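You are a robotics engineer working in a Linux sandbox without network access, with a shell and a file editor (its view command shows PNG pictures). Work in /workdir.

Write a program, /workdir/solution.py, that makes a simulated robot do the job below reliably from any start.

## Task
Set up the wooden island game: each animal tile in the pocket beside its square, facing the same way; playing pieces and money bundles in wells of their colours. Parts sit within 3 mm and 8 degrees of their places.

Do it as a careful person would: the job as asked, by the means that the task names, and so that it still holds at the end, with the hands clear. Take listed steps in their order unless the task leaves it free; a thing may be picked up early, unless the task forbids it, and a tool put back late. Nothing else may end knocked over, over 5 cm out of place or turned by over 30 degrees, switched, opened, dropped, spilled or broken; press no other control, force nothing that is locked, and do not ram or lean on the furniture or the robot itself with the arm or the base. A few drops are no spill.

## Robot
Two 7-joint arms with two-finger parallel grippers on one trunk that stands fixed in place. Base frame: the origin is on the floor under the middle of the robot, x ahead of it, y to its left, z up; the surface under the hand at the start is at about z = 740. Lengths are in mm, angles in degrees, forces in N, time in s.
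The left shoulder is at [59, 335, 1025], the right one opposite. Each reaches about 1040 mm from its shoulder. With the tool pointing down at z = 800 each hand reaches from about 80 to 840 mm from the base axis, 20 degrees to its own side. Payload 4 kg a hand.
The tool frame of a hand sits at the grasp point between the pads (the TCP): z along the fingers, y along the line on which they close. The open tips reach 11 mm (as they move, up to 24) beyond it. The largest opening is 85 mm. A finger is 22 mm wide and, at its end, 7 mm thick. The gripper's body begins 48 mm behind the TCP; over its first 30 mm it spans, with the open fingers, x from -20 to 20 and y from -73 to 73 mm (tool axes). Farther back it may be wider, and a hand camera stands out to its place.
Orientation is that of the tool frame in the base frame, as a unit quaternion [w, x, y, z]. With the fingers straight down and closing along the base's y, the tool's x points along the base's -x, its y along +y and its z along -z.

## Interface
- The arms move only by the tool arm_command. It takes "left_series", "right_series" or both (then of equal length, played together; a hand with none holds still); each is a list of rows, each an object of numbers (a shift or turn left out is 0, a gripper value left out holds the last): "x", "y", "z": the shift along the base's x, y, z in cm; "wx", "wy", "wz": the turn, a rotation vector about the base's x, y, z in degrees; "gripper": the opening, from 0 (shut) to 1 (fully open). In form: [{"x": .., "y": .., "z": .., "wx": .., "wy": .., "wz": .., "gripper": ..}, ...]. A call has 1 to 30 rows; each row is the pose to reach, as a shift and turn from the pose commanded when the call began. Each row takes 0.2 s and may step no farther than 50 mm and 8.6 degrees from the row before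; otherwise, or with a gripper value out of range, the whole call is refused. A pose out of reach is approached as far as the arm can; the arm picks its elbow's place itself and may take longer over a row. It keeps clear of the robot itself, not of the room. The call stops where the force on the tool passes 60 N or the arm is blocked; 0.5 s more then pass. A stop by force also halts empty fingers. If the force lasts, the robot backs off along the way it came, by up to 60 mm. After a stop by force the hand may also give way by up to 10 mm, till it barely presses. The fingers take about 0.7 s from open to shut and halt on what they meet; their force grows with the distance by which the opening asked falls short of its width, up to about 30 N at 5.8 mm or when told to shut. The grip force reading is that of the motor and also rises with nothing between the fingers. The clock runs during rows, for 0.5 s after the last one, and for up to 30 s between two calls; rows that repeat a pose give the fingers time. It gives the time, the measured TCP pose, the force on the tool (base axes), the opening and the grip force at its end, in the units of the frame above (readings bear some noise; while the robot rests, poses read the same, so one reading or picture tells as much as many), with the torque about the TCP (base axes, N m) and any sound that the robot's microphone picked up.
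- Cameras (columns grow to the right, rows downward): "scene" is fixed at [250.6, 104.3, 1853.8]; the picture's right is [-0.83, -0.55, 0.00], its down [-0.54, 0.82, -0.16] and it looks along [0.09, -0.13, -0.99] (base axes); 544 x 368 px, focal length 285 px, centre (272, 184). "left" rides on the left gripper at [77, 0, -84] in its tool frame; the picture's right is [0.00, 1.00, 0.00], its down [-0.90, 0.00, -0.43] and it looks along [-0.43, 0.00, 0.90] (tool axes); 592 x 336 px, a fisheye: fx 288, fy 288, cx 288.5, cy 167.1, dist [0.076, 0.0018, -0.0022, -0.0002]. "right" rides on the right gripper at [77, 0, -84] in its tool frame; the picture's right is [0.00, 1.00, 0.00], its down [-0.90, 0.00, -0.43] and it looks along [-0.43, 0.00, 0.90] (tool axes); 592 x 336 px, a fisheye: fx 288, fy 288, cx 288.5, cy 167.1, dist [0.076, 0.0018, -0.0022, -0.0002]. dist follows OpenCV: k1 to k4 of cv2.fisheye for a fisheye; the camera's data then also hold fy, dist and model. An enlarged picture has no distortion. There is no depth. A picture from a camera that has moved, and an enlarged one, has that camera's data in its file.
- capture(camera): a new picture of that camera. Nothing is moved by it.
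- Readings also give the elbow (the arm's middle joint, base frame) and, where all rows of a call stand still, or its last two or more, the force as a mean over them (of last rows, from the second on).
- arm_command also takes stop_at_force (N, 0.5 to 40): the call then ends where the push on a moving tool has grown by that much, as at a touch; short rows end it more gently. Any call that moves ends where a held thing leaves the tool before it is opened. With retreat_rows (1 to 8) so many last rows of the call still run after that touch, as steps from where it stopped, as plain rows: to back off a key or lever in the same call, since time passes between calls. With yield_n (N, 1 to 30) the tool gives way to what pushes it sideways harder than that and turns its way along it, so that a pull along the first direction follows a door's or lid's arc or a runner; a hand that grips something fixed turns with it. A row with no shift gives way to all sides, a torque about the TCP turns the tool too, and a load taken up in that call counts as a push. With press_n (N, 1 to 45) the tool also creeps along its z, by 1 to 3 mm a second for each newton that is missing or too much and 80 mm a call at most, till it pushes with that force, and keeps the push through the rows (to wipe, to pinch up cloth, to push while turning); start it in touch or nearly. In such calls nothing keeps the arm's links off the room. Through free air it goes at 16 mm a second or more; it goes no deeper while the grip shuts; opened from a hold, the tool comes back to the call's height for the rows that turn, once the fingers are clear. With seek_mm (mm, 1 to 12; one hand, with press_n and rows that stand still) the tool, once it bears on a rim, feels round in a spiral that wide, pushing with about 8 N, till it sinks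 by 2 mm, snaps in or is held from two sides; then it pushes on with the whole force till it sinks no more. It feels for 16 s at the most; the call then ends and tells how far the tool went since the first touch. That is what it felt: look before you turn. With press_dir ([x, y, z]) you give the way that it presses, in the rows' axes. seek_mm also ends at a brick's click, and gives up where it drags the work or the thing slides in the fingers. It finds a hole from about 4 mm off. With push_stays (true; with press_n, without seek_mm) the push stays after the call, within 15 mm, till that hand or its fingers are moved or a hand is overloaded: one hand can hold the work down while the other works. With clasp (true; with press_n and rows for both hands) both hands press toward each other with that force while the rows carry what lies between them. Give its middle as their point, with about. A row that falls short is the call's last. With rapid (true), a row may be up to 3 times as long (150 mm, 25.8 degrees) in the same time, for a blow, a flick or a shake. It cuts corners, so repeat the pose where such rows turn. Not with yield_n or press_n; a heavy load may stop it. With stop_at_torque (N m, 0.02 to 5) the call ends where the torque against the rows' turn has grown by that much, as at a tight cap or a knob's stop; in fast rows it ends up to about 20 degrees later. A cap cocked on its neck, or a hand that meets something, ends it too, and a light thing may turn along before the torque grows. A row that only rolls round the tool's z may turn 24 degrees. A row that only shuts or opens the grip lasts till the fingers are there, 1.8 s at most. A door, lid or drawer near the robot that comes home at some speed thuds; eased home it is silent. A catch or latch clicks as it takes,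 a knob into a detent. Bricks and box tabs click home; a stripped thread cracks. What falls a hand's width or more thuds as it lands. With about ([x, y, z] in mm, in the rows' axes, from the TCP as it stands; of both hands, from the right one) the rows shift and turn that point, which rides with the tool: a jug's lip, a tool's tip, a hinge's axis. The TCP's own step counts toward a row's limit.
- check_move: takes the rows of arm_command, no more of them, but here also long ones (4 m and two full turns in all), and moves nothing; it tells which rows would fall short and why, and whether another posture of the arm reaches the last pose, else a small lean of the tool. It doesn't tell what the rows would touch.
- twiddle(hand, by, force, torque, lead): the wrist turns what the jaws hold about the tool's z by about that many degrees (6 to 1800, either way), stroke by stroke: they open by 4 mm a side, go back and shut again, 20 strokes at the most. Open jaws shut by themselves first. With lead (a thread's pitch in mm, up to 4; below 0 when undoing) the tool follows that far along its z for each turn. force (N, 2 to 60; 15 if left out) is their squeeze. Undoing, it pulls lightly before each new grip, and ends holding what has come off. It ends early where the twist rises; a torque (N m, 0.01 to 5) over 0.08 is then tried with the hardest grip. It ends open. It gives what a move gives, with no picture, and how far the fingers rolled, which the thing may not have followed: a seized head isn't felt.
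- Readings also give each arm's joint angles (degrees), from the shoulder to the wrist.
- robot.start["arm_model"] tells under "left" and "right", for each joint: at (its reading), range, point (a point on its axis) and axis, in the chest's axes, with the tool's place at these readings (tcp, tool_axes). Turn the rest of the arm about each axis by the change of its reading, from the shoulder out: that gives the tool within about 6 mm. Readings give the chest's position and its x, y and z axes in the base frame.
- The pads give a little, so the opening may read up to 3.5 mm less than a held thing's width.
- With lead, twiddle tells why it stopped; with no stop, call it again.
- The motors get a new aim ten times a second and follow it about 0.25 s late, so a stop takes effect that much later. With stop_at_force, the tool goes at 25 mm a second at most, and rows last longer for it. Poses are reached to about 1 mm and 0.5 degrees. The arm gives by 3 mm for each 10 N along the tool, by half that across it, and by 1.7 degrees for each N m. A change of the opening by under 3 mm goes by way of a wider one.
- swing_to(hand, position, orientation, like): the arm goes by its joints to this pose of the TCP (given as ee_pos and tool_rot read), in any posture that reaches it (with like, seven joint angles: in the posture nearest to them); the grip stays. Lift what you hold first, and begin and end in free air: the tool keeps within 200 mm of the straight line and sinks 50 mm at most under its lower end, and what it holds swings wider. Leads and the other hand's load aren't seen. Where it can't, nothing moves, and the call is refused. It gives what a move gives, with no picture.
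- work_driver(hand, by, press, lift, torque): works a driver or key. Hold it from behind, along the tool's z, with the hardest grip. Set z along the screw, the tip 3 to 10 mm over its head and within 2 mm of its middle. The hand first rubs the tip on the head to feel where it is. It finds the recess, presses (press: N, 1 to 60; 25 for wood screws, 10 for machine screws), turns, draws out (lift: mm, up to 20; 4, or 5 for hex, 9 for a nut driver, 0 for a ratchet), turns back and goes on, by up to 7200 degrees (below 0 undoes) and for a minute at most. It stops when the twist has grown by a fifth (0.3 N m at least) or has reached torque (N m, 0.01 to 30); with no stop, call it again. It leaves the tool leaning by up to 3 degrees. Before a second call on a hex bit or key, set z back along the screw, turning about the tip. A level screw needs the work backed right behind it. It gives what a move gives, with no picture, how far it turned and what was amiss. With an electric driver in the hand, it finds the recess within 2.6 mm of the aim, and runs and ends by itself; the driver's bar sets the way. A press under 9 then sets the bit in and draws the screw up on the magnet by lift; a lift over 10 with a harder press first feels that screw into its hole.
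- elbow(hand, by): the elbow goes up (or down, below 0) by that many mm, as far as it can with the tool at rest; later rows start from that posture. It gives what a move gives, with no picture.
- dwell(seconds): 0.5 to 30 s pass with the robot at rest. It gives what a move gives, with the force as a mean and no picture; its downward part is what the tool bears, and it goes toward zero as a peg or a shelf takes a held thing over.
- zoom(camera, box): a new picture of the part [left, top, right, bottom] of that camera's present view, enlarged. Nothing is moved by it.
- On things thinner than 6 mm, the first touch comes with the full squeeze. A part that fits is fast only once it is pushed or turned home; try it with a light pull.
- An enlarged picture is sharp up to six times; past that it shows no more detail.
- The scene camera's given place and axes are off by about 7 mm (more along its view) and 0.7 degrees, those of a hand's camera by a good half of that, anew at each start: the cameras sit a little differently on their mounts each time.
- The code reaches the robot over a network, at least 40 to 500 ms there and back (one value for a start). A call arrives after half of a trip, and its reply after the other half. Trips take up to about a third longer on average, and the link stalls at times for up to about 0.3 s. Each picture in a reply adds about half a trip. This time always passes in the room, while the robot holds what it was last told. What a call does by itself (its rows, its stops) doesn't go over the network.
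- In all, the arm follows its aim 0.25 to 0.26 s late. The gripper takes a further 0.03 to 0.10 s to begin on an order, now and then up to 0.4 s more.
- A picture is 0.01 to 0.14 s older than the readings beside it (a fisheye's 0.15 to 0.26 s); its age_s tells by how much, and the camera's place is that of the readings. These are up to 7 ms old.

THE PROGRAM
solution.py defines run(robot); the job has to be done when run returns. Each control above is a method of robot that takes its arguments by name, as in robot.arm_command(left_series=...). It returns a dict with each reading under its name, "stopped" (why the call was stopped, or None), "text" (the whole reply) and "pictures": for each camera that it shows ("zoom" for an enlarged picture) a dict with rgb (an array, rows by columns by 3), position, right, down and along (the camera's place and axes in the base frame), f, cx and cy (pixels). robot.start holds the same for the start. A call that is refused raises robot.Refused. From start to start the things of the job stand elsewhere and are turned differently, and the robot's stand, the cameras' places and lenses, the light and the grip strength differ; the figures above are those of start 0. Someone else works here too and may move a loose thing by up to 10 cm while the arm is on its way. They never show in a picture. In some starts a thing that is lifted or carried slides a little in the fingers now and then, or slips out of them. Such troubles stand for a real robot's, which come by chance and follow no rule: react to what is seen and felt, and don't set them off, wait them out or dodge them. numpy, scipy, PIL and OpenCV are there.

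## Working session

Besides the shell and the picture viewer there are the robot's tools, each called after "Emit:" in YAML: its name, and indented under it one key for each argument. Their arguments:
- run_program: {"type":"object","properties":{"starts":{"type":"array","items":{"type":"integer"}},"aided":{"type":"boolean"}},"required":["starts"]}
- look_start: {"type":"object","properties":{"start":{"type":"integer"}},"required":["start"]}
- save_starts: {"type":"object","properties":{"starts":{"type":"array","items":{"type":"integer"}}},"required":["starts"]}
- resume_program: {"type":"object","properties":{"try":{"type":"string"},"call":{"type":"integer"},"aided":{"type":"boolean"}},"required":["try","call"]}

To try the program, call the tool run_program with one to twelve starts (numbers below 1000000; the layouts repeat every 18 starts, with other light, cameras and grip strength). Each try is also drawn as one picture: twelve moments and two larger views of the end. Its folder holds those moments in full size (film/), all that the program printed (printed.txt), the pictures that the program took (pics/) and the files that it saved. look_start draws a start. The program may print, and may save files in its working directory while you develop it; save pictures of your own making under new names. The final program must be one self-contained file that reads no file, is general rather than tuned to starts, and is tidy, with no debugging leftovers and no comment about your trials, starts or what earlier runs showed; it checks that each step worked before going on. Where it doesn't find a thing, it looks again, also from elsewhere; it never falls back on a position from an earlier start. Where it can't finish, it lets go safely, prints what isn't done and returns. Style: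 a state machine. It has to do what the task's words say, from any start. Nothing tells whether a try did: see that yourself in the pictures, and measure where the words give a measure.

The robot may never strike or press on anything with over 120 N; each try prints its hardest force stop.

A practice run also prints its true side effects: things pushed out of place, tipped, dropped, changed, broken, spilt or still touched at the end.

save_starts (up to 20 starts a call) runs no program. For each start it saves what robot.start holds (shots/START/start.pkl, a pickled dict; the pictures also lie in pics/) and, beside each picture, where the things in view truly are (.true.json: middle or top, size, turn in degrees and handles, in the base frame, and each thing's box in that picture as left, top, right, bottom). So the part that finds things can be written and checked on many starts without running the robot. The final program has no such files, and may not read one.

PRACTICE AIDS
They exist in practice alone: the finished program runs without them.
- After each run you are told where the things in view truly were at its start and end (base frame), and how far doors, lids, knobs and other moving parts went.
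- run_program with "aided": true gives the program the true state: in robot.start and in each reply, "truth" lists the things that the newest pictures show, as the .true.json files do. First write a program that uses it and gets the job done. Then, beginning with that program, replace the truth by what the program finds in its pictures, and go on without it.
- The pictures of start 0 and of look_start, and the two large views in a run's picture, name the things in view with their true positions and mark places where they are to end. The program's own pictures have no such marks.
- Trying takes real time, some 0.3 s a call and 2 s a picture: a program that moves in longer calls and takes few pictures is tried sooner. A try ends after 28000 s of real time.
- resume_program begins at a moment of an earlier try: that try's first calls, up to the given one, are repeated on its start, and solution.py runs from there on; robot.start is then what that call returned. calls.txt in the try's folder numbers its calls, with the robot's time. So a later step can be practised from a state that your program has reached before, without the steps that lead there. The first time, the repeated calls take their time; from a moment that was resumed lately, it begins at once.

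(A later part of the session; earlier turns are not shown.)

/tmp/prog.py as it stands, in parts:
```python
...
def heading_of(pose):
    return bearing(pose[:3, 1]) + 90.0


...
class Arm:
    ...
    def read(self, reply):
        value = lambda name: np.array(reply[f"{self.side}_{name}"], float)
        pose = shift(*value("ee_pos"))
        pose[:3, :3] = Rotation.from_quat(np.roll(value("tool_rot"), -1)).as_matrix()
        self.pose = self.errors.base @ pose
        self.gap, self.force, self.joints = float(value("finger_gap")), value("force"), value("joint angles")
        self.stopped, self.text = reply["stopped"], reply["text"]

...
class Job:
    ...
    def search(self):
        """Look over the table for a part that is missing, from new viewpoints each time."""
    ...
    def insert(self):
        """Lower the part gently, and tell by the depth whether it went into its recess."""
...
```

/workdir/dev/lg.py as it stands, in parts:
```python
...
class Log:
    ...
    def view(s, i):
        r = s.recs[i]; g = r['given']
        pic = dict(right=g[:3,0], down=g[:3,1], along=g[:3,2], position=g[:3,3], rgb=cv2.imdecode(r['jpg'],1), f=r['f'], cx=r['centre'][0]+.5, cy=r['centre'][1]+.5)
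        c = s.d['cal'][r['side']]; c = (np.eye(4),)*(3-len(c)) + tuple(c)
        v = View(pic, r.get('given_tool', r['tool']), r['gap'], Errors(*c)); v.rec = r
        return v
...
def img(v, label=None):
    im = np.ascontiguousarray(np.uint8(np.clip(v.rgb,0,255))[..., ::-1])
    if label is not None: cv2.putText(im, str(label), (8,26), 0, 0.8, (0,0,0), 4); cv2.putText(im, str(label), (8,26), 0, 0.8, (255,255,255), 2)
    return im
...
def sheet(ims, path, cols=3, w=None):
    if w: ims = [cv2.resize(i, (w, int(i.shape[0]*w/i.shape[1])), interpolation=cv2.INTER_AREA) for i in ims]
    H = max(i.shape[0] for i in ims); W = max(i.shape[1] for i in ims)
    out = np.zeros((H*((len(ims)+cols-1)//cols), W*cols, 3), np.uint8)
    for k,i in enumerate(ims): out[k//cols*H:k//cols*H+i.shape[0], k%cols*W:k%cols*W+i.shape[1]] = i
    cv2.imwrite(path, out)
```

View /workdir/pics/s1.png

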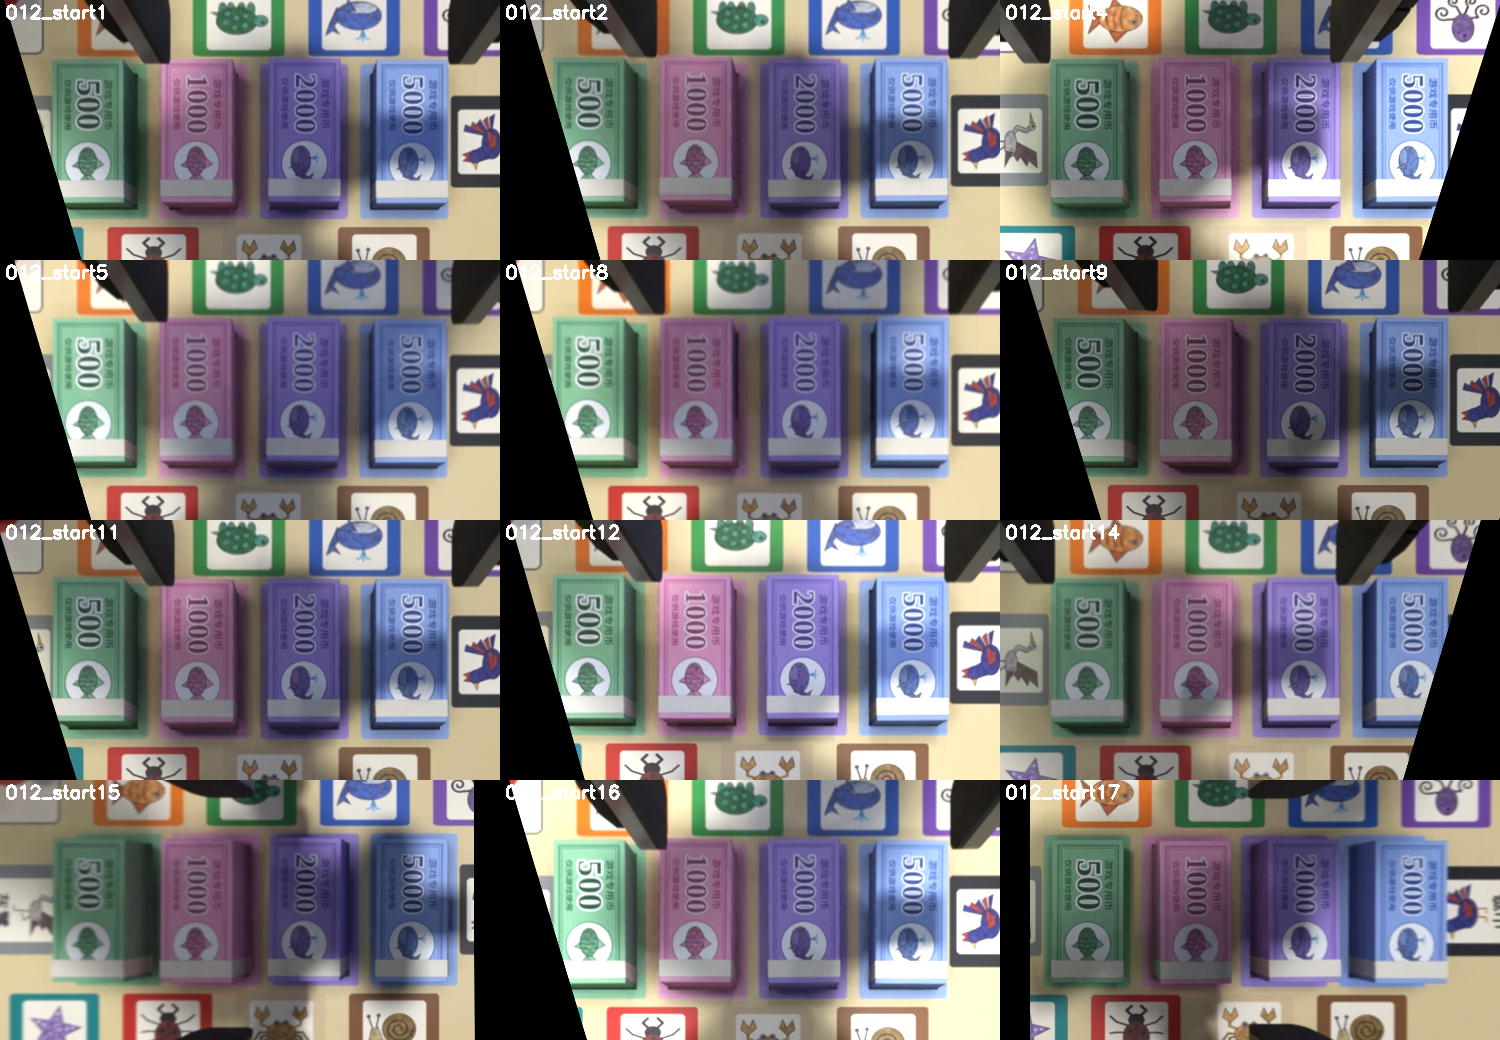

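```bash
cd /workdir && seg(){ awk -v a=$2 -v b=$3 '$1+0>=a && $1+0<=b' runs/012_start$1/printed.txt | cut -c1-170; }; echo 11; seg 11 296 372 | grep -v "rows\|swing"; echo 14; seg 14 728 760
```

```text
11
 297.0 CARRY orange carp tile try 1 #137 real 1014
 300.5    STOP #139 arm_command stopped in row 12 (left hand): the held thing left the tool; the commanded pose is now the measured one
 300.5 RECOVER orange carp tile try 1 #139 real 1019
 303.0 FIND_AGAIN orange carp tile try 1 #141 real 1021
 306.4    view 29 left f 420 j [31.7 32.7 -17.8 96.8 1.9 43.1 42.4]
 306.4    found green turtle tile (388.1 -38.6 758.4 yaw -0.2 tilt 0.3) 0.99 1.00 err [0.1 -0.6 0.4]
 313.9    view 30 left f 417 j [39.6 27.2 -10.6 92.8 0.9 49.1 20.4]
 313.9    found green turtle tile (388.2 -38.4 758.4 yaw -0.1 tilt 0.6) 0.97 1.00 err [0.2 -0.4 0.4]
 327.4    view 31 left f 427 j [46.6 37.4 -16.2 99.0 30.7 42.5 -81.6]
 327.4    found green turtle tile (388.6 -38.4 758.1 yaw -0.3 tilt 0.2) 0.94 1.00 err [0.6 -0.4 0.1]
 327.4 SEARCH orange carp tile try 1 #151 real 1067
 342.8    view 32 left f 417 j [-94.6 7.5 -46.1 124.9 -23.4 56.1 112.6]
 342.8    found pink moth tile (448.3 440.6 747.1 yaw 57.1 tilt 0.3) 1.00 1.00 err [1.3 -0.4 1.1]
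 342.8    found brown snail tile (466.3 307.8 755.9 yaw -78.4 tilt 0.4) 1.00 1.00 err [0.3 -0.2 0.9]
 342.8    found beige crab tile (525.1 242.3 755.5 yaw -3.3 tilt 0.1) 1.00 1.00 err [0.1 -0.7 0.5]
 342.8    found blue whale tile (342.2 245.9 756.4 yaw -103.8 tilt 0.3) 1.00 1.00 err [0.2 0.9 1.4]
 342.8    found teal starfish tile (369.7 343.0 755.8 yaw 70.1 tilt 0.5) 1.00 1.00 err [0.7 -0.0 0.8]
 356.8    view 33 left f 417 j [-40.8 23.4 -14.4 100.2 -23.4 54.0 91.2]
 356.8    found brown snail tile (466.6 308.7 755.8 yaw -78.5 tilt 0.2) 1.00 1.00 err [0.6 0.7 0.8]
 356.8    found black hen tile (513.1 156.0 759.6 yaw -90.3 tilt 0.1) 0.99 1.00 err [0.1 1.0 1.6]
 356.8    found teal starfish tile (369.8 343.7 755.1 yaw 70.1 tilt 0.4) 1.00 0.94 err [0.8 0.7 0.1]
 356.8    found beige crab tile (525.1 243.0 754.9 yaw -3.3 tilt 0.2) 1.00 1.00 err [0.1 -0.0 -0.1]
 356.8    found pink moth tile (448.5 441.4 746.1 yaw 57.2 tilt 0.4) 0.91 1.00 err [1.5 0.4 0.1]
 356.8    found pink money bundle (648.3 312.7 756.8 yaw -164.3 tilt 0.0) 1.00 1.00 
 356.8    found blue playing piece (748.2 286.1 760.3 yaw -0.0 tilt 0.0) 0.79 1.00 err [0.2 -0.9 0.3]
 368.3    view 34 left f 417 j [-30.9 47.7 -23.5 58.3 -6.0 66.0 68.1]
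 368.3    found pink money bundle (648.9 313.1 756.8 yaw -164.3 tilt 0.0) 1.00 1.00 
 368.3    found blue money bundle (760.8 101.4 747.8 yaw -129.1 tilt 0.0) 1.00 0.97 
 368.3    found blue playing piece (748.6 286.5 760.3 yaw 0.0 tilt 0.0) 0.77 1.00 err [0.6 -0.5 0.3]
 368.3    found yellow playing piece (761.2 207.5 760.3 yaw -0.0 tilt 0.0) 0.82 1.00 err [1.2 -0.5 0.3]
14
 728.6    rows 1 True  off [-0.3 0.3 -0.4] gap 17.9 F [-0.6 -0.5 0.6]
 728.6 CARRY blue playing piece try 1 #335 real 1741
 734.0    rows 21 True  off [-0.2 0.1 0.1] gap 17.9 F [0.4 -0.4 0.5]
 734.0 ALIGN blue playing piece try 1 #337 real 1750
 735.2    view 59 left f 416 j [50.8 50.8 -19.1 78.1 18.2 54.1 45.7]
 735.2    track blue playing piece (333.6 -165.4 792.1 yaw -0.0 tilt 0.0) [0.3 -0.2 -0.0 0.0 -0.0 0.0] 0.87 1.00 err [-1.4 0.6 -0.9]
 735.2    boardfit NONE
 735.2 FIND_BOARD blue playing piece try 1 #339 real 1755
 737.0    rows 3 True  off [0.8 0.1 0.6] gap 17.9 F [0.0 0.7 -1.5]
 738.4    view 60 left f 407 j [49.9 43.2 -21.5 71.2 15.7 68.4 47.9]
 738.4    boardfit (462.0 19.8 755.3 yaw 0.0 tilt 0.0) 1.00 0.99 162
 738.4 CARRY blue playing piece try 1 #342 real 1764
 742.7    rows 8 True  off [0.5 0.4 -0.5] gap 17.9 F [0.0 0.5 -0.9]
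 742.7 ALIGN blue playing piece try 1 #344 real 1770
 743.9    view 61 left f 416 j [51.3 50.6 -18.1 78.3 17.3 53.7 46.3]
 743.9    track blue playing piece (333.4 -164.9 791.6 yaw -0.0 tilt 0.0) [-0.1 -0.1 -0.0 0.0 -0.0 0.0] 0.86 1.00 err [-0.6 0.1 -0.4]
 743.9    boardfit NONE
 743.9 FIND_BOARD blue playing piece try 1 #346 real 1776
 746.0    rows 4 True  off [-0.2 -0.1 0.9] gap 17.9 F [0.5 0.4 -0.4]
 747.2    view 62 left f 408 j [50.5 41.0 -21.0 67.2 14.1 74.2 49.1]
 747.2    boardfit (462.0 19.9 755.4 yaw 0.0 tilt 0.0) 0.99 0.96 186
 747.2 CARRY blue playing piece try 1 #349 real 1786
 751.6    rows 9 True  off [-0.6 -0.2 0.6] gap 17.9 F [0.5 0.4 0.0]
 751.6 ALIGN blue playing piece try 1 #351 real 1792
 752.9    view 63 left f 416 j [51.0 50.6 -18.6 78.3 17.8 53.9 45.8]
 752.9    track blue playing piece (332.5 -165.4 792.6 yaw 0.0 tilt 0.0) [0.0 -0.0 -0.0 0.0 -0.0 0.0] 0.93 1.00 err [-0.5 0.6 -0.4]
 752.9    boardfit NONE
 752.9 FIND_BOARD blue playing piece try 1 #353 real 1798
 755.1    rows 5 True  off [-0.7 0.8 -0.4] gap 17.9 F [0.4 0.1 -0.6]
 756.3    view 64 left f 408 j [50.4 39.5 -22.0 62.8 14.0 80.1 49.5]
 756.3    boardfit NONE
 756.3 FIND_BOARD blue playing piece try 1 #356 real 1810
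 756.3 SET_ASIDE blue playing piece try 1 #356 real 1810
 756.3    plan left head 240 pitch 0 [0.0 -0.0 7.9] w 18.0 gap 31.0 cost 1.3 RELAY (410.0 -250.0 769.0 yaw 0.0 tilt 0.0) 0.5s
 756.3 CARRY blue playing piece try 1 #356 real 1810
```

```bash
cd /workdir && awk '$1+0>=368 && $1+0<=470' runs/012_start11/printed.txt | cut -c1-150 | grep -v "rows\|swing" | grep "carp\|view" | head -40; cat > dev/v.py <<'E'
import sys; sys.path.insert(0,'/workdir/dev')
from lg import *
ims=[]
for a in sys.argv[3:]:
    run,ix=a.split(':'); L=Log('runs/'+run)
    ims+=[img(L.view(int(i)),run[4:]+' '+i) for i in ix.split(',')]
sheet(ims,'pics/s1.png',int(sys.argv[1]),int(sys.argv[2]))
E
python3 dev/v.py 3 500 012_start11:29,30,31 012_start14:59,60,64
```

```text
 368.3    view 34 left f 417 j [-30.9 47.7 -23.5 58.3 -6.0 66.0 68.1]
 382.3    view 35 left f 417 j [-9.9 42.1 -21.3 69.1 -4.4 52.9 48.1]
 394.5    view 36 left f 417 j [-14.0 17.2 -19.7 110.3 -19.9 37.5 60.3]
 394.5    found orange carp tile (427.8 133.4 763.1 yaw -0.2 tilt 0.4) 1.00 0.89 err [0.8 0.4 1.1]
 394.5 APPROACH orange carp tile try 1 #167 real 1194
 407.0    view 37 left f 510 j [12.4 33.0 -22.1 108.9 17.9 41.1 45.4]
 407.0    found orange carp tile (427.6 133.1 762.2 yaw -0.3 tilt 0.4) 0.98 1.00 err [0.6 0.1 0.2]
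 407.0 GRIP orange carp tile try 1 #171 real 1216
 414.4 CARRY orange carp tile try 1 #174 real 1222
 417.8 ALIGN orange carp tile try 1 #176 real 1228
 419.0    view 38 left f 418 j [41.9 48.2 -18.7 84.7 17.8 50.1 23.8]
 419.0    track orange carp tile (385.5 -98.4 777.5 yaw -0.2 tilt 0.5) [-0.6 0.2 -0.0 -0.4 0.2 0.1] 0.93 0.79 err [-0.5 -0.4 -0.5]
 419.0    track orange carp tile (385.5 -98.4 777.5 yaw -0.2 tilt 0.5) [-0.6 0.2 -0.0 -0.4 0.2 0.1] 0.93 0.79 err [-0.5 -0.4 -0.5]
 419.0 INSERT orange carp tile try 1 #178 real 1233
 423.4    IN orange carp tile [0.0 -0.5 0.3 -0.1 -0.1 0.1]
 423.4 RELEASE orange carp tile try 1 #180 real 1240
 425.9 INSPECT orange carp tile try 1 #182 real 1243
 428.7    view 39 left f 568 j [42.1 46.8 -18.9 83.2 17.5 53.0 24.0]
 428.7    SEATED orange carp tile err [0.5 -0.0 0.3]
 437.1    view 40 left f 528 j [0.5 21.8 -20.3 131.2 15.4 28.9 70.9]
 453.0    view 41 left f 421 j [52.2 37.9 13.9 105.1 -13.7 38.5 -29.9]
 463.0    view 42 left f 582 j [53.9 35.9 15.4 103.8 -12.1 42.3 -32.3]
```

View /workdir/pics/s1.png

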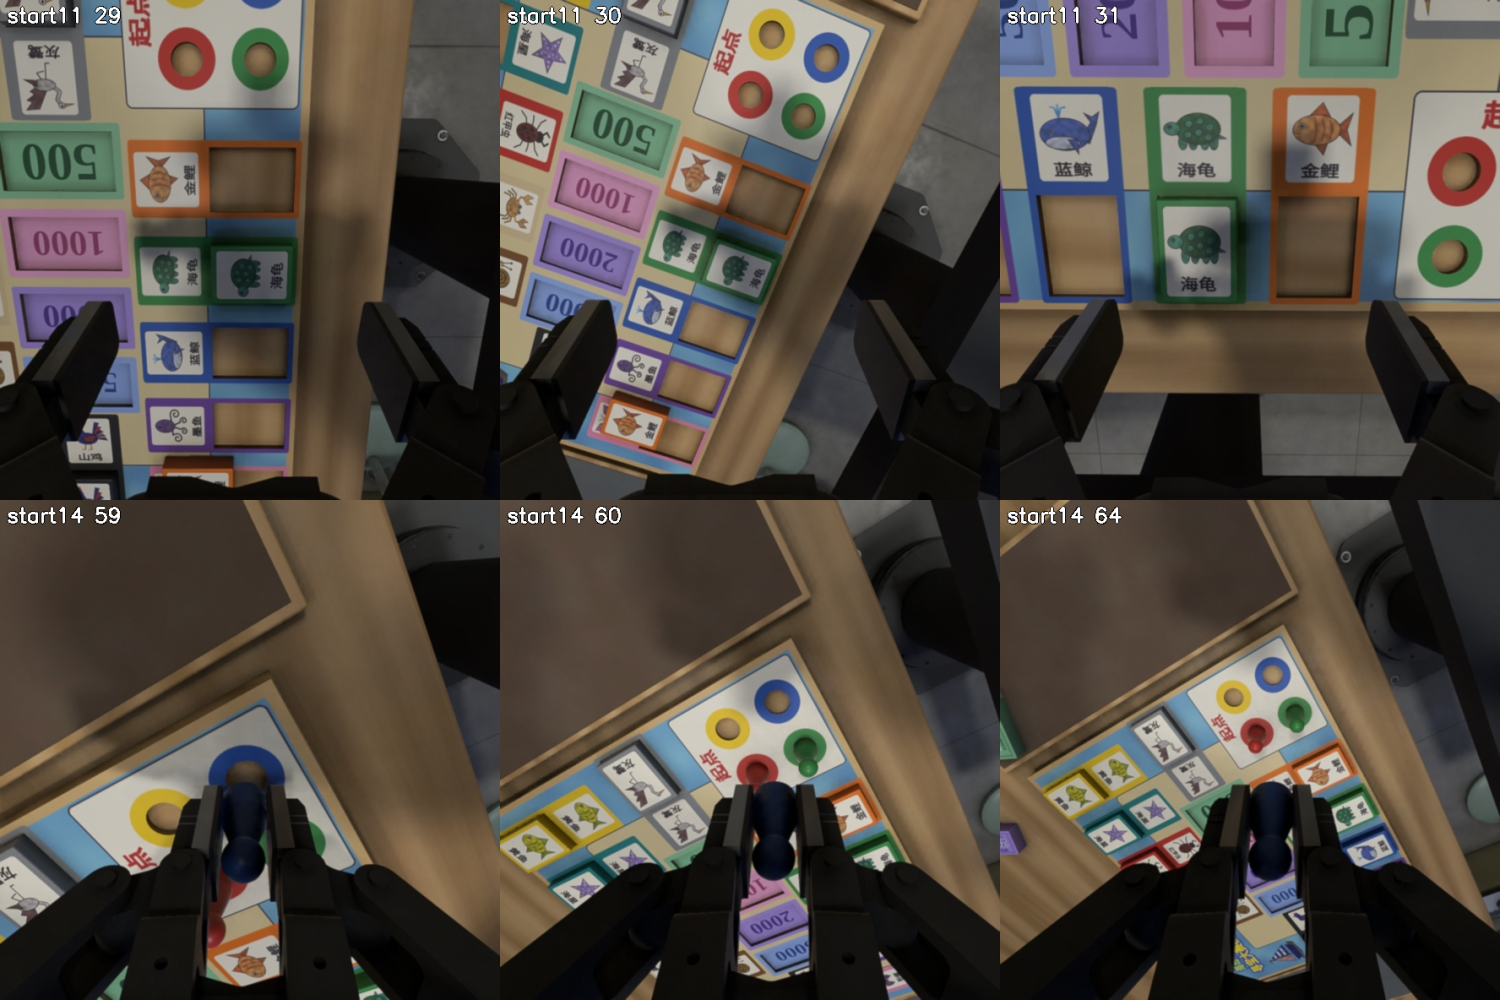

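```bash
cd /workdir && seg(){ awk -v a=$2 -v b=$3 '$1+0>=a && $1+0<=b' runs/012_start$1/printed.txt | cut -c1-170; }; echo 2; seg 2 355 400; echo 16; seg 16 215 290 | grep -v "rows"
```

```text
2
 357.2    swing True left [350.0 520.0 1019.6] off [-0.1 0.4 -0.2]
 363.9    swing True right [276.4 325.8 899.6] off [-0.1 0.3 -0.7]
 365.1    rows 3 True  off [-0.0 -1.9 -1.0] gap 85.6 F [0.5 0.2 0.0]
 366.1    view 34 right f 523 j [73.3 63.4 -18.1 45.0 34.7 74.1 -39.0]
 366.1    found teal starfish tile (277.5 320.9 753.0 yaw -128.2 tilt 21.9) 0.91 1.00 err [-0.5 -0.1 0.0]
 366.1    plan right head 180 pitch 15 [2.2 -0.0 22.8] w 40.0 gap 53.0 cost 2.4 final 0.6s
 366.1 GRIP teal starfish tile try 1 #181 real 1111
 370.8    rows 6 False  off [6.2 -2.5 19.8] gap 53.2 F [0.6 -0.3 -0.3]
 371.5    rows 1 True  off [0.0 0.0 0.1] gap 53.2 F [0.8 -0.8 0.2]
 372.3    rows 3 False  off [-6.2 0.5 -20.9] gap 53.2 F [0.0 -0.1 0.2]
 372.3 APPROACH teal starfish tile try 2 #184 real 1117
 372.3    plan right head 180 pitch 15 [2.2 -0.0 22.8] w 40.0 gap 53.0 cost 3.4 final 0.4s
 374.5    rows 6 False  off [0.7 1.9 -17.4] gap 85.0 F [0.3 -0.7 -0.2]
 376.0    rows 2 True  off [0.3 -1.5 -0.9] gap 85.0 F [-0.3 0.4 0.7]
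 376.0    REFUSED swing_to it found no way there; nothing moved
 376.0    swing False right [269.5 324.5 899.6] off [1.0 0.4 -0.9]
 376.0    plan right head 270 pitch 15 [0.0 1.6 20.5] w 54.0 gap 67.0 cost 4.5 final 0.5s
 382.5    swing True right [267.6 305.9 899.6] off [0.2 0.1 0.0]
 383.7    rows 3 True  off [1.4 -0.2 -0.2] gap 85.0 F [0.0 0.2 -1.2]
 384.8    view 35 right f 512 j [70.0 68.6 -19.8 31.6 24.7 84.7 60.4]
 384.8    found brown snail tile (393.5 271.9 756.0 yaw 0.9 tilt 0.1) 0.99 0.99 err [-1.5 0.9 1.0]
 384.8    found teal starfish tile (277.2 321.0 752.9 yaw -128.7 tilt 22.2) 0.89 1.00 err [-0.8 0.0 -0.1]
 384.8    plan right head 270 pitch 30 [0.0 3.6 21.1] w 54.0 gap 67.0 cost 3.8 final 0.5s
 384.8 GRIP teal starfish tile try 2 #191 real 1142
 390.0    rows 5 True  off [-0.9 0.9 -0.3] gap 67.3 F [0.5 0.1 -0.7]
 391.8    rows 6 True guard off [-0.4 0.3 -0.0] gap 67.3 F [-0.2 -0.9 0.9]
 393.5    rows 1 True  off [-0.3 0.3 -0.0] gap 54.2 F [0.9 0.7 0.0]
 393.5 CARRY teal starfish tile try 2 #194 real 1152
 398.3    rows 20 True  off [-1.2 -1.9 1.6] gap 54.2 F [0.9 -0.2 -0.5]
 398.3 ALIGN teal starfish tile try 2 #196 real 1160
 399.4    view 36 right f 433 j [-23.2 55.3 -36.3 87.9 -1.2 43.1 91.3]
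 399.4    track teal starfish tile (587.6 -196.1 779.6 yaw -179.9 tilt 1.0) [-0.4 -0.4 -0.2 -0.3 0.9 0.1] 0.91 0.97 err [0.6 0.9 -0.4]
 399.4    track teal starfish tile (587.6 -196.1 779.6 yaw -179.9 tilt 1.0) [-0.4 -0.4 -0.2 -0.3 0.9 0.1] 0.91 0.97 err [0.6 0.9 -0.4]
 399.4    boardfit (463.0 -79.7 755.6 yaw 0.1 tilt 0.0) 0.96 0.93 249
 399.4 INSERT teal starfish tile try 2 #198 real 1164
16
 220.0    swing True right [208.3 374.2 899.8] off [0.1 0.1 0.7]
 222.6    view 20 right f 559 j [73.6 57.0 -20.4 60.0 35.5 51.7 -4.7]
 222.6    found blue whale tile (212.0 376.2 752.0 yaw -84.6 tilt 14.8) 0.93 1.00 err [-1.0 0.2 -0.0]
 222.6    plan right head 180 pitch 15 [2.2 -0.0 22.8] w 40.0 gap 53.0 cost 2.7 final 0.7s
 222.6 GRIP blue whale tile try 1 #86 real 864
 229.2 APPROACH blue whale tile try 2 #89 real 871
 229.2    plan right head 180 pitch 0 [0.0 -0.0 20.7] w 40.0 gap 53.0 cost 3.3 final 0.5s
 231.2    REFUSED swing_to it found no way there; nothing moved
 231.2    swing False right [204.6 354.2 899.8] off [4.2 20.8 1.4]
 231.2    plan right head 180 pitch 15 [2.2 -0.0 22.8] w 40.0 gap 53.0 cost 3.7 final 0.5s
 236.3    swing True right [206.4 373.8 899.8] off [0.5 0.6 0.5]
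 237.6    plan right head 90 pitch 15 [-0.0 -1.6 20.5] w 54.0 gap 67.0 cost 4.1 final 1.3s
 239.6    REFUSED swing_to it found no way there; nothing moved
 239.6    swing False right [205.2 372.0 899.8] off [0.1 2.6 0.5]
 239.6    plan right head 90 pitch 0 [-0.0 0.0 18.3] w 54.0 gap 67.0 cost 4.1 final 0.7s
 239.6    REFUSED swing_to it found no way there; nothing moved
 239.6    swing False right [205.2 354.1 899.8] off [0.2 20.5 0.5]
 239.6 APPROACH blue whale tile try 3 #98 real 889
 239.6    plan right head 180 pitch 30 [4.8 -0.0 23.2] w 40.0 gap 53.0 cost 5.1 final 1.5s
 244.8    swing True right [206.5 371.3 899.8] off [0.0 0.4 0.5]
 248.4    view 21 right f 538 j [80.7 49.3 0.7 82.2 14.9 17.4 6.0]
 248.4    found teal starfish tile (249.1 462.5 755.7 yaw 1.8 tilt 0.2) 0.99 1.00 err [-0.9 -0.5 0.7]
 248.4    track blue whale tile (212.1 376.1 751.8 yaw -84.6 tilt 15.2) [0.1 0.1 -0.2 0.4 -0.2 0.1] 0.90 1.00 err [-0.9 0.1 -0.2]
 248.4    plan right head 180 pitch 30 [4.8 -0.0 23.2] w 40.0 gap 53.0 cost 5.1 final 0.6s
 248.4 GRIP blue whale tile try 3 #102 real 907
 260.9 CARRY blue whale tile try 3 #106 real 919
 265.6 ALIGN blue whale tile try 3 #108 real 925
 266.8    view 22 right f 440 j [31.2 74.0 -60.4 59.0 29.5 80.7 104.6]
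 266.8    track blue whale tile (287.0 173.6 778.4 yaw -0.0 tilt 1.3) [-0.2 -0.3 -0.0 -1.2 -0.1 0.2] 0.91 1.00 err [-1.0 -0.4 0.4]
 266.8    track blue whale tile (287.0 173.6 778.4 yaw -0.0 tilt 1.3) [-0.2 -0.3 -0.0 -1.2 -0.1 0.2] 0.91 1.00 err [-1.0 -0.4 0.4]
 266.8    boardfit (412.2 119.2 755.7 yaw -0.1 tilt 0.0) 1.00 0.97 81
 266.8 INSERT blue whale tile try 3 #110 real 932
 268.5    swing True right [292.5 173.2 790.6] off [-0.2 -0.2 0.3]
 271.6    IN blue whale tile [-0.4 -0.1 0.7 -0.1 0.2 0.1]
 271.6 RELEASE blue whale tile try 3 #112 real 939
 274.1 INSPECT blue whale tile try 3 #114 real 942
 277.0    view 23 right f 598 j [30.4 72.1 -60.9 59.8 28.4 80.9 104.7]
 277.0    boardfit (412.2 119.3 755.9 yaw -0.1 tilt 0.0) 0.93 0.68 110
 277.0    SEATED blue whale tile err [0.2 -0.6 0.3]
 277.0 APPROACH green turtle tile try 1 #117 real 949
 277.0    plan right head 90 pitch 0 [-0.0 0.0 18.3] w 54.0 gap 67.0 cost 1.5 final 0.6s
 285.7    swing True right [346.2 -152.9 899.8] off [0.1 -0.0 -0.5]
 288.4    view 24 right f 511 j [21.1 27.5 -14.4 119.9 10.7 38.3 49.3]
 288.4    found green turtle tile (345.5 -153.2 755.4 yaw 2.6 tilt 0.1) 0.99 1.00 err [0.5 -0.2 0.4]
 288.4    found red beetle tile (345.4 -230.9 755.5 yaw -2.4 tilt 0.2) 0.99 1.00 err [0.4 0.1 0.5]
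 288.4    plan right head 90 pitch 0 [-0.0 0.0 18.3] w 54.0 gap 67.0 cost 0.7 final 0.8s
 288.4 GRIP green turtle tile try 1 #122 real 966
```

```bash
cd /workdir && cat > dev/t4.py <<'E'
import sys,glob,re; sys.path.insert(0,'/workdir/dev')
from lg import *
out=[]
for d in sorted(glob.glob('runs/01[12]_start*')):
    L=Log(d); txt=open(d+'/printed.txt').read().split('\n')
    for k,l in enumerate(txt):
        m=re.search(r'view (\d+) (\w+) f',l)
        if not m: continue
        nxt=[x for x in txt[k+1:k+25]]
        g=next((i for i,x in enumerate(nxt) if 'GRIP' in x or ' view ' in x),None)
        if g is None or 'GRIP' not in nxt[g]: continue
        pl=[x for x in nxt[:g] if ' plan ' in x][-1]
        h,p=map(float,re.search(r'head (\S+) pitch (\S+)',pl).groups())
        r=L.recs[int(m[1])]; t=r['tool']; ok='True' in nxt[g+1]
        pose=r['parts'][r['name']]
        t=t.copy(); t[2,3]=pose[2,3]+22
        w=t[:3,3]-309.5*t[:3,2]
        s=1 if m[2]=='right' else -1
        out.append((w[0],w[1]*s,w[2],d[5:],m[1],m[2],ok,h,p,t[:3,3].round(),round(heading_of(t)),l[l.index(' j '):]))
for o in sorted(out)[:30]: print('%.0f %.0f %.0f'%o[:3],*o[3:])
print([o for o in out if not o[6]])
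E
python3 dev/t4.py
```

```text
143 296 1067 011_start16 58 right False 180.0 15.0 [209. 374. 775.] 96  j [74.4 57.0 -18.9 59.4 33.6 52.6 -3.0]
143 292 1065 012_start16 20 right False 180.0 15.0 [209. 376. 774.] 95  j [73.6 57.0 -20.4 60.0 35.5 51.7 -4.7]
151 216 1036 012_start16 21 right True 180.0 30.0 [204. 372. 774.] 96  j [80.7 49.3 0.7 82.2 14.9 17.4 6.0]
154 217 1037 011_start16 59 right True 180.0 30.0 [207. 372. 774.] 96  j [74.3 50.0 -10.4 81.8 36.6 20.4 -10.7]
163 238 1067 012_start9 19 right True 0.0 0.0 [268. 235. 775.] 79  j [72.6 50.6 -13.5 74.9 36.0 58.3 -22.1]
180 266 1073 012_start4 16 left True 270.0 0.0 [ 255. -259.  773.] 184  j [68.7 54.7 -21.2 66.3 35.1 64.6 78.3]
185 329 1073 012_start2 34 right False 180.0 15.0 [276. 324. 778.] 51  j [73.3 63.4 -18.1 45.0 34.7 74.1 -39.0]
202 322 1084 011_start7 67 right True 90.0 -15.0 [221. 354. 777.] -22  j [72.0 61.8 -16.8 46.1 18.6 67.5 -107.6]
232 300 1073 012_start12 16 left True 180.0 0.0 [ 319. -298.  776.] -2  j [68.3 60.5 -16.8 51.5 33.0 69.0 -86.8]
235 228 1092 012_start8 22 left True 180.0 0.0 [ 235. -232.  782.] 214  j [64.0 49.6 -16.7 71.7 14.4 59.9 63.6]
237 -525 1067 011_start7 21 left True 0.0 -15.0 [226. 446. 768.] 83  j [-66.7 23.3 -23.6 137.2 -0.2 33.3 -39.4]
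238 197 1086 011_start3 14 left True 270.0 0.0 [ 235. -198.  777.] 203  j [61.7 47.0 -17.5 79.3 14.9 56.0 74.4]
239 344 1081 011_start10 32 right True 180.0 15.0 [234. 363. 772.] 103  j [70.4 68.6 -20.4 30.7 17.5 79.2 22.6]
240 236 1092 011_start8 20 left True 180.0 0.0 [ 235. -232.  782.] 214  j [60.9 52.0 -23.6 68.9 19.7 64.0 61.3]
244 343 1082 012_start2 35 right True 270.0 30.0 [273. 320. 775.] 142  j [70.0 68.6 -19.8 31.6 24.7 84.7 60.4]
254 238 1087 011_start10 17 right True 90.0 0.0 [252. 238. 778.] 171  j [60.2 53.3 -23.2 67.3 20.4 63.4 86.7]
256 233 1088 012_start5 20 right True 90.0 0.0 [251. 226. 779.] 86  j [60.0 52.4 -22.5 69.0 19.2 63.6 2.7]
257 301 1078 011_start8 25 right True 0.0 15.0 [249. 384. 780.] 92  j [65.8 61.5 -19.6 48.4 13.6 57.4 12.8]
260 297 1088 012_start5 16 left True 180.0 0.0 [ 266. -300.  778.] 181  j [64.4 60.8 -22.0 49.6 21.0 71.8 97.3]
261 325 1088 012_start15 19 right True 90.0 0.0 [261. 319. 778.] 60  j [67.8 65.5 -18.0 37.9 16.9 79.2 -19.4]
261 337 1076 012_start12 22 right True 180.0 15.0 [334. 372. 777.] 25  j [68.9 68.5 -17.3 32.2 28.9 71.7 -56.4]
262 264 1077 011_start3 17 right True 90.0 15.0 [263. 341. 777.] 88  j [62.6 56.8 -20.3 60.2 16.4 51.6 6.9]
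262 318 1088 011_start15 27 right True 180.0 0.0 [262. 317. 778.] 150  j [66.5 64.4 -20.9 40.8 19.2 77.2 69.6]
262 289 1081 012_start16 27 left True 90.0 0.0 [ 267. -291.  772.] 265  j [64.2 60.2 -20.2 52.1 19.4 69.8 13.1]
263 258 1088 012_start15 16 left True 270.0 0.0 [ 265. -252.  778.] -90  j [61.7 55.6 -21.0 61.3 19.3 67.1 7.5]
264 153 1089 011_start16 14 left True 270.0 0.0 [ 266. -154.  779.] -89  j [56.6 43.1 -17.4 86.7 15.5 52.2 10.2]
265 312 1079 012_start8 25 right True 0.0 15.0 [250. 387. 779.] 93  j [66.2 63.6 -19.4 43.5 12.2 61.8 14.6]
265 247 1088 011_start15 14 left True 180.0 0.0 [ 265. -251.  779.] 181  j [60.3 54.4 -22.3 64.0 19.8 64.3 96.6]
265 289 1087 012_start17 19 right True 0.0 0.0 [263. 293. 778.] -2  j [64.9 59.5 -18.2 51.5 16.1 70.4 -81.4]
265 254 1087 011_start7 14 left True 180.0 0.0 [ 266. -253.  778.] 181  j [60.8 55.1 -22.1 62.1 19.9 66.3 96.9]
[(np.float64(142.96709397266653), np.float64(295.67095182411765), np.float64(1066.6160305153078), '011_start16', '58', 'right', False, 180.0, 15.0, array([209., 374., 775.]), 96, ' j [74.4 57.0 -18.9 59.4 33.6 52.6 -3.0]'), (np.float64(143.37314657037393), np.float64(292.30983733859273), np.float64(1064.5332301378437), '012_start16', '20', 'right', False, 180.0, 15.0, array([209., 376., 774.]), 95, ' j [73.6 57.0 -20.4 60.0 35.5 51.7 -4.7]'), (np.float64(185.0119059004515), np.float64(328.70395637792546), np.float64(1073.2743633631017), '012_start2', '34', 'right', False, 180.0, 15.0, array([276., 324., 778.]), 51, ' j [73.3 63.4 -18.1 45.0 34.7 74.1 -39.0]')]
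```

```bash
cd /workdir && seg(){ awk -v a=$2 -v b=$3 '$1+0>=a && $1+0<=b' runs/012_start$1/printed.txt | cut -c1-150; }; echo 15; seg 15 890 915 | grep -v "rows\|swing"; echo 4; grep -n "whale tile try" runs/012_start4/printed.txt | head -8; echo 17; seg 17 720 760 | grep -v "rows\|swing"|head -20; echo 8; grep "blue playing" runs/012_start8/printed.txt | head -8 | cut -c1-150; for k in 1 2 4 5 8 9 11 12 14 15 16 17; do awk '/REVIEW/{r=1} / view /{v=$3} r && /NOT SEATED/{printf "%s:%s %s %s; ", "'$k'", v, $4,$6}' runs/012_start$k/printed.txt; done
```

```text
15
 890.7 ALIGN pink money bundle try 1 #433 real 1995
 891.9    view 72 left f 418 j [40.1 41.3 -5.5 96.3 5.2 42.8 -47.7]
 891.9    track pink money bundle (412.2 -7.7 780.8 yaw -0.3 tilt 0.1) [-0.6 -0.1 0.1 -0.2 -0.1 -0.0] 0.85 0.76 
 891.9    track pink money bundle (412.2 -7.7 780.8 yaw -0.3 tilt 0.1) [-0.6 -0.1 0.1 -0.2 -0.1 -0.0] 0.85 0.76 
 891.9    boardfit (412.7 20.3 755.6 yaw -0.1 tilt 0.0) 0.92 0.90 215
 891.9 INSERT pink money bundle try 1 #435 real 2001
 896.8    IN pink money bundle [0.2 -0.1 -0.6 -0.0 0.0 -0.2]
 896.8 RELEASE pink money bundle try 1 #437 real 2009
 899.1 INSPECT pink money bundle try 1 #439 real 2012
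 901.8    view 73 left f 576 j [39.9 39.4 -5.5 95.3 4.8 45.7 -47.3]
 901.8    boardfit (412.9 20.3 755.7 yaw -0.1 tilt 0.0) 0.94 0.90 254
 901.8    NOT SEATED pink money bundle 
 901.8 APPROACH pink money bundle try 2 #442 real 2018
 901.8    plan left head 0 pitch 0 [0.0 0.0 19.6] w 36.0 gap 49.0 cost 1.0 final 2.1s
 906.6    view 74 left f 519 j [40.0 38.0 -5.5 95.0 4.5 47.4 -47.6]
 906.6    boardfit (412.5 20.2 755.7 yaw -0.1 tilt 0.0) 0.95 0.93 336
 906.6    SEATED pink money bundle 
 906.6 APPROACH blue money bundle try 1 #445 real 2029
 906.6    plan left head 270 pitch 0 [0.0 0.0 12.2] w 72.0 gap 85.0 cost 2.4 final 1.0s
 914.1    view 75 left f 499 j [4.7 53.6 -19.0 68.2 17.6 60.9 -53.3]
 914.1    found blue money bundle (643.8 188.0 747.2 yaw 118.4 tilt 0.4) 0.92 1.00 
 914.1    plan left head 270 pitch 0 [0.0 0.0 12.2] w 72.0 gap 85.0 cost 1.6 final 0.5s
 914.1 GRIP blue money bundle try 1 #450 real 2046
4
140: 195.2 APPROACH blue whale tile try 1 #75 real 803
149: 212.3 GRIP blue whale tile try 1 #81 real 827
154: 220.1 APPROACH blue whale tile try 2 #85 real 836
171: 246.9 GRIP blue whale tile try 2 #95 real 872
176: 255.9 CARRY blue whale tile try 2 #99 real 880
178: 259.1 ALIGN blue whale tile try 2 #101 real 885
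183: 260.2 INSERT blue whale tile try 2 #103 real 890
187: 264.6 RELEASE blue whale tile try 2 #105 real 895
17
 722.8    IN blue playing piece [-0.4 -0.1 -0.2 0.0 0.0 -0.0]
 722.8 RELEASE blue playing piece try 1 #354 real 1764
 725.4 INSPECT blue playing piece try 1 #356 real 1768
 728.0    view 61 left f 625 j [54.5 44.5 -19.5 81.5 16.0 56.7 -17.5]
 728.0    boardfit (412.2 20.5 756.2 yaw 0.2 tilt 0.0) 1.00 0.98 110
 728.0    SEATED blue playing piece err [-0.1 1.0 0.5]
 728.0 APPROACH yellow playing piece try 1 #359 real 1774
 728.0    plan left head -0 pitch 65 [-19.0 0.0 1.2] w 18.0 gap 31.0 cost 4.4 RELAY (410.0 -400.0 760.5 yaw -60.0 tilt 0.0) 15.4s
 743.1    view 62 left f 461 j [4.9 56.2 -19.6 65.3 32.0 82.6 29.1]
 743.1    found pink money bundle (622.6 359.4 753.1 yaw -134.2 tilt 8.4) 0.99 1.00 
 743.1    found yellow playing piece (587.7 291.6 769.5 yaw 0.0 tilt 0.0) 0.83 1.00 err [-0.3 0.6 0.5]
 743.1    plan left head -60 pitch 0 [0.0 0.0 7.9] w 18.0 gap 31.0 cost 2.6 final 1.7s
 743.1 GRIP yellow playing piece try 1 #364 real 1824
 758.5 CARRY yellow playing piece try 1 #367 real 1839
8
 111.8    STOCK missing ['blue playing piece'] bad [('green playing piece', 'err [3.3 -3.0 -8.5]')]
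 707.0    found blue playing piece (680.7 475.3 748.5 yaw -34.8 tilt 90.0) 0.72 0.23 err [-3.3 6.3 -11.5]
 737.8 APPROACH blue playing piece try 1 #373 real 1783
 750.4    found blue playing piece (684.8 468.7 760.5 yaw 0.0 tilt 0.0) 0.79 1.00 err [0.8 -0.3 0.5]
 750.4 GRIP blue playing piece try 1 #378 real 1819
 763.8 CARRY blue playing piece try 1 #382 real 1834
 769.3 ALIGN blue playing piece try 1 #384 real 1845
 770.4    track blue playing piece (284.5 -65.1 792.0 yaw -0.0 tilt 0.3) [0.2 -0.0 -0.0 0.0 -0.0 -0.0] 0.97 1.00 err [-0.5 0.9 0.0]
1:81 green bundle; 2:83 green bundle; 2:88 blue bundle; 4:92 green bundle; 5:86 green bundle; 8:82 green piece; 8:86 green bundle; 8:91 blue bundle; 9:76 blue piece; 9:79 green bundle; 9:84 blue bundle; 11:94 green bundle; 12:83 green bundle; 14:84 green piece; 14:90 pink bundle; 15:85 blue piece; 15:88 orange tile; 15:88 green bundle; 15:92 purple bundle; 17:82 pink bundle; 
```

```bash
cd /workdir && sed -n 140,172p runs/012_start4/printed.txt | cut -c1-150; python3 dev/v.py 4 420 012_start15:73,74 012_start1:81 012_start2:88 012_start8:0,7,8,9
```

```text
 195.2 APPROACH blue whale tile try 1 #75 real 803
 195.2    plan right head 0 pitch 0 [0.0 0.0 20.7] w 40.0 gap 53.0 cost 2.1 final 0.8s
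 197.7    rows 2 True  off [0.8 0.7 -0.8] gap 85.2 F [-0.8 0.5 0.2]
 203.6    swing True left [350.0 520.0 1019.8] off [-0.0 0.8 -0.1]
 209.7    swing True right [314.9 243.4 899.8] off [-0.0 -0.1 -0.0]
 211.1    rows 3 True  off [-0.1 -0.0 -0.3] gap 85.2 F [-0.4 0.1 -1.1]
 212.3    view 19 right f 523 j [57.9 56.3 -20.0 59.2 18.8 67.6 -78.9]
 212.3    found blue whale tile (314.7 243.2 755.5 yaw -2.1 tilt 0.2) 0.99 1.00 err [-0.3 0.2 0.5]
 212.3    plan right head 0 pitch 0 [0.0 0.0 20.7] w 40.0 gap 53.0 cost 1.3 final 0.7s
 212.3 GRIP blue whale tile try 1 #81 real 827
 216.3    rows 5 True  off [-0.4 -0.3 0.1] gap 52.9 F [0.7 0.2 -0.4]
 218.2    rows 6 False guard off [-0.0 0.2 5.8] gap 52.9 F [-0.1 -1.2 1.6]
 219.0    rows 1 True  off [0.0 0.0 0.0] gap 52.9 F [-0.4 -0.1 0.7]
 220.1    rows 2 True  off [0.4 -0.7 1.1] gap 52.9 F [0.1 0.0 -0.9]
 220.1 APPROACH blue whale tile try 2 #85 real 836
 220.1    plan right head 180 pitch 0 [0.0 -0.0 20.7] w 40.0 gap 53.0 cost 2.1 final 0.5s
 221.9    rows 2 True  off [-0.2 -0.4 -0.9] gap 52.9 F [0.5 -1.0 -0.2]
 231.7    swing True right [314.7 243.2 899.8] off [-0.3 0.2 0.1]
 233.0    rows 3 True  off [0.7 -0.2 0.7] gap 85.0 F [0.3 0.0 0.3]
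 234.2    view 20 right f 526 j [56.5 56.2 -22.1 59.8 19.8 67.0 100.7]
 234.2    found orange carp tile (414.4 245.7 755.9 yaw 117.7 tilt 0.2) 0.99 1.00 err [-0.6 -0.3 0.9]
 234.2    found blue whale tile (314.5 273.8 755.8 yaw -2.5 tilt 0.1) 0.99 1.00 err [-0.5 -0.2 0.8]
 234.2    plan right head 90 pitch 0 [-0.0 0.0 18.3] w 54.0 gap 67.0 cost 2.1 final 0.6s
 234.2    plan right head 90 pitch 0 [-0.0 0.0 18.3] w 54.0 gap 67.0 cost 2.1 final 0.7s
 239.0    rows 2 True  off [0.5 0.3 0.8] gap 85.0 F [-0.2 0.4 0.1]
 244.3    swing True right [314.5 273.8 899.8] off [-0.1 0.1 0.1]
 245.7    rows 3 True  off [-0.5 -0.6 1.2] gap 85.0 F [-0.6 -0.4 -0.6]
 246.9    view 21 right f 522 j [60.6 59.9 -17.8 50.4 16.2 71.7 12.3]
 246.9    found blue whale tile (314.4 274.4 755.7 yaw -2.5 tilt 0.1) 0.98 1.00 err [-0.6 0.4 0.7]
 246.9    found teal starfish tile (302.5 337.3 755.7 yaw -90.4 tilt 0.2) 0.96 1.00 err [-0.5 0.3 0.7]
 246.9    plan right head 90 pitch 0 [-0.0 0.0 18.3] w 54.0 gap 67.0 cost 1.3 final 0.4s
 246.9 GRIP blue whale tile try 2 #95 real 872
 250.9    rows 5 True  off [0.6 -0.9 1.3] gap 67.1 F [0.9 0.2 0.2]
```

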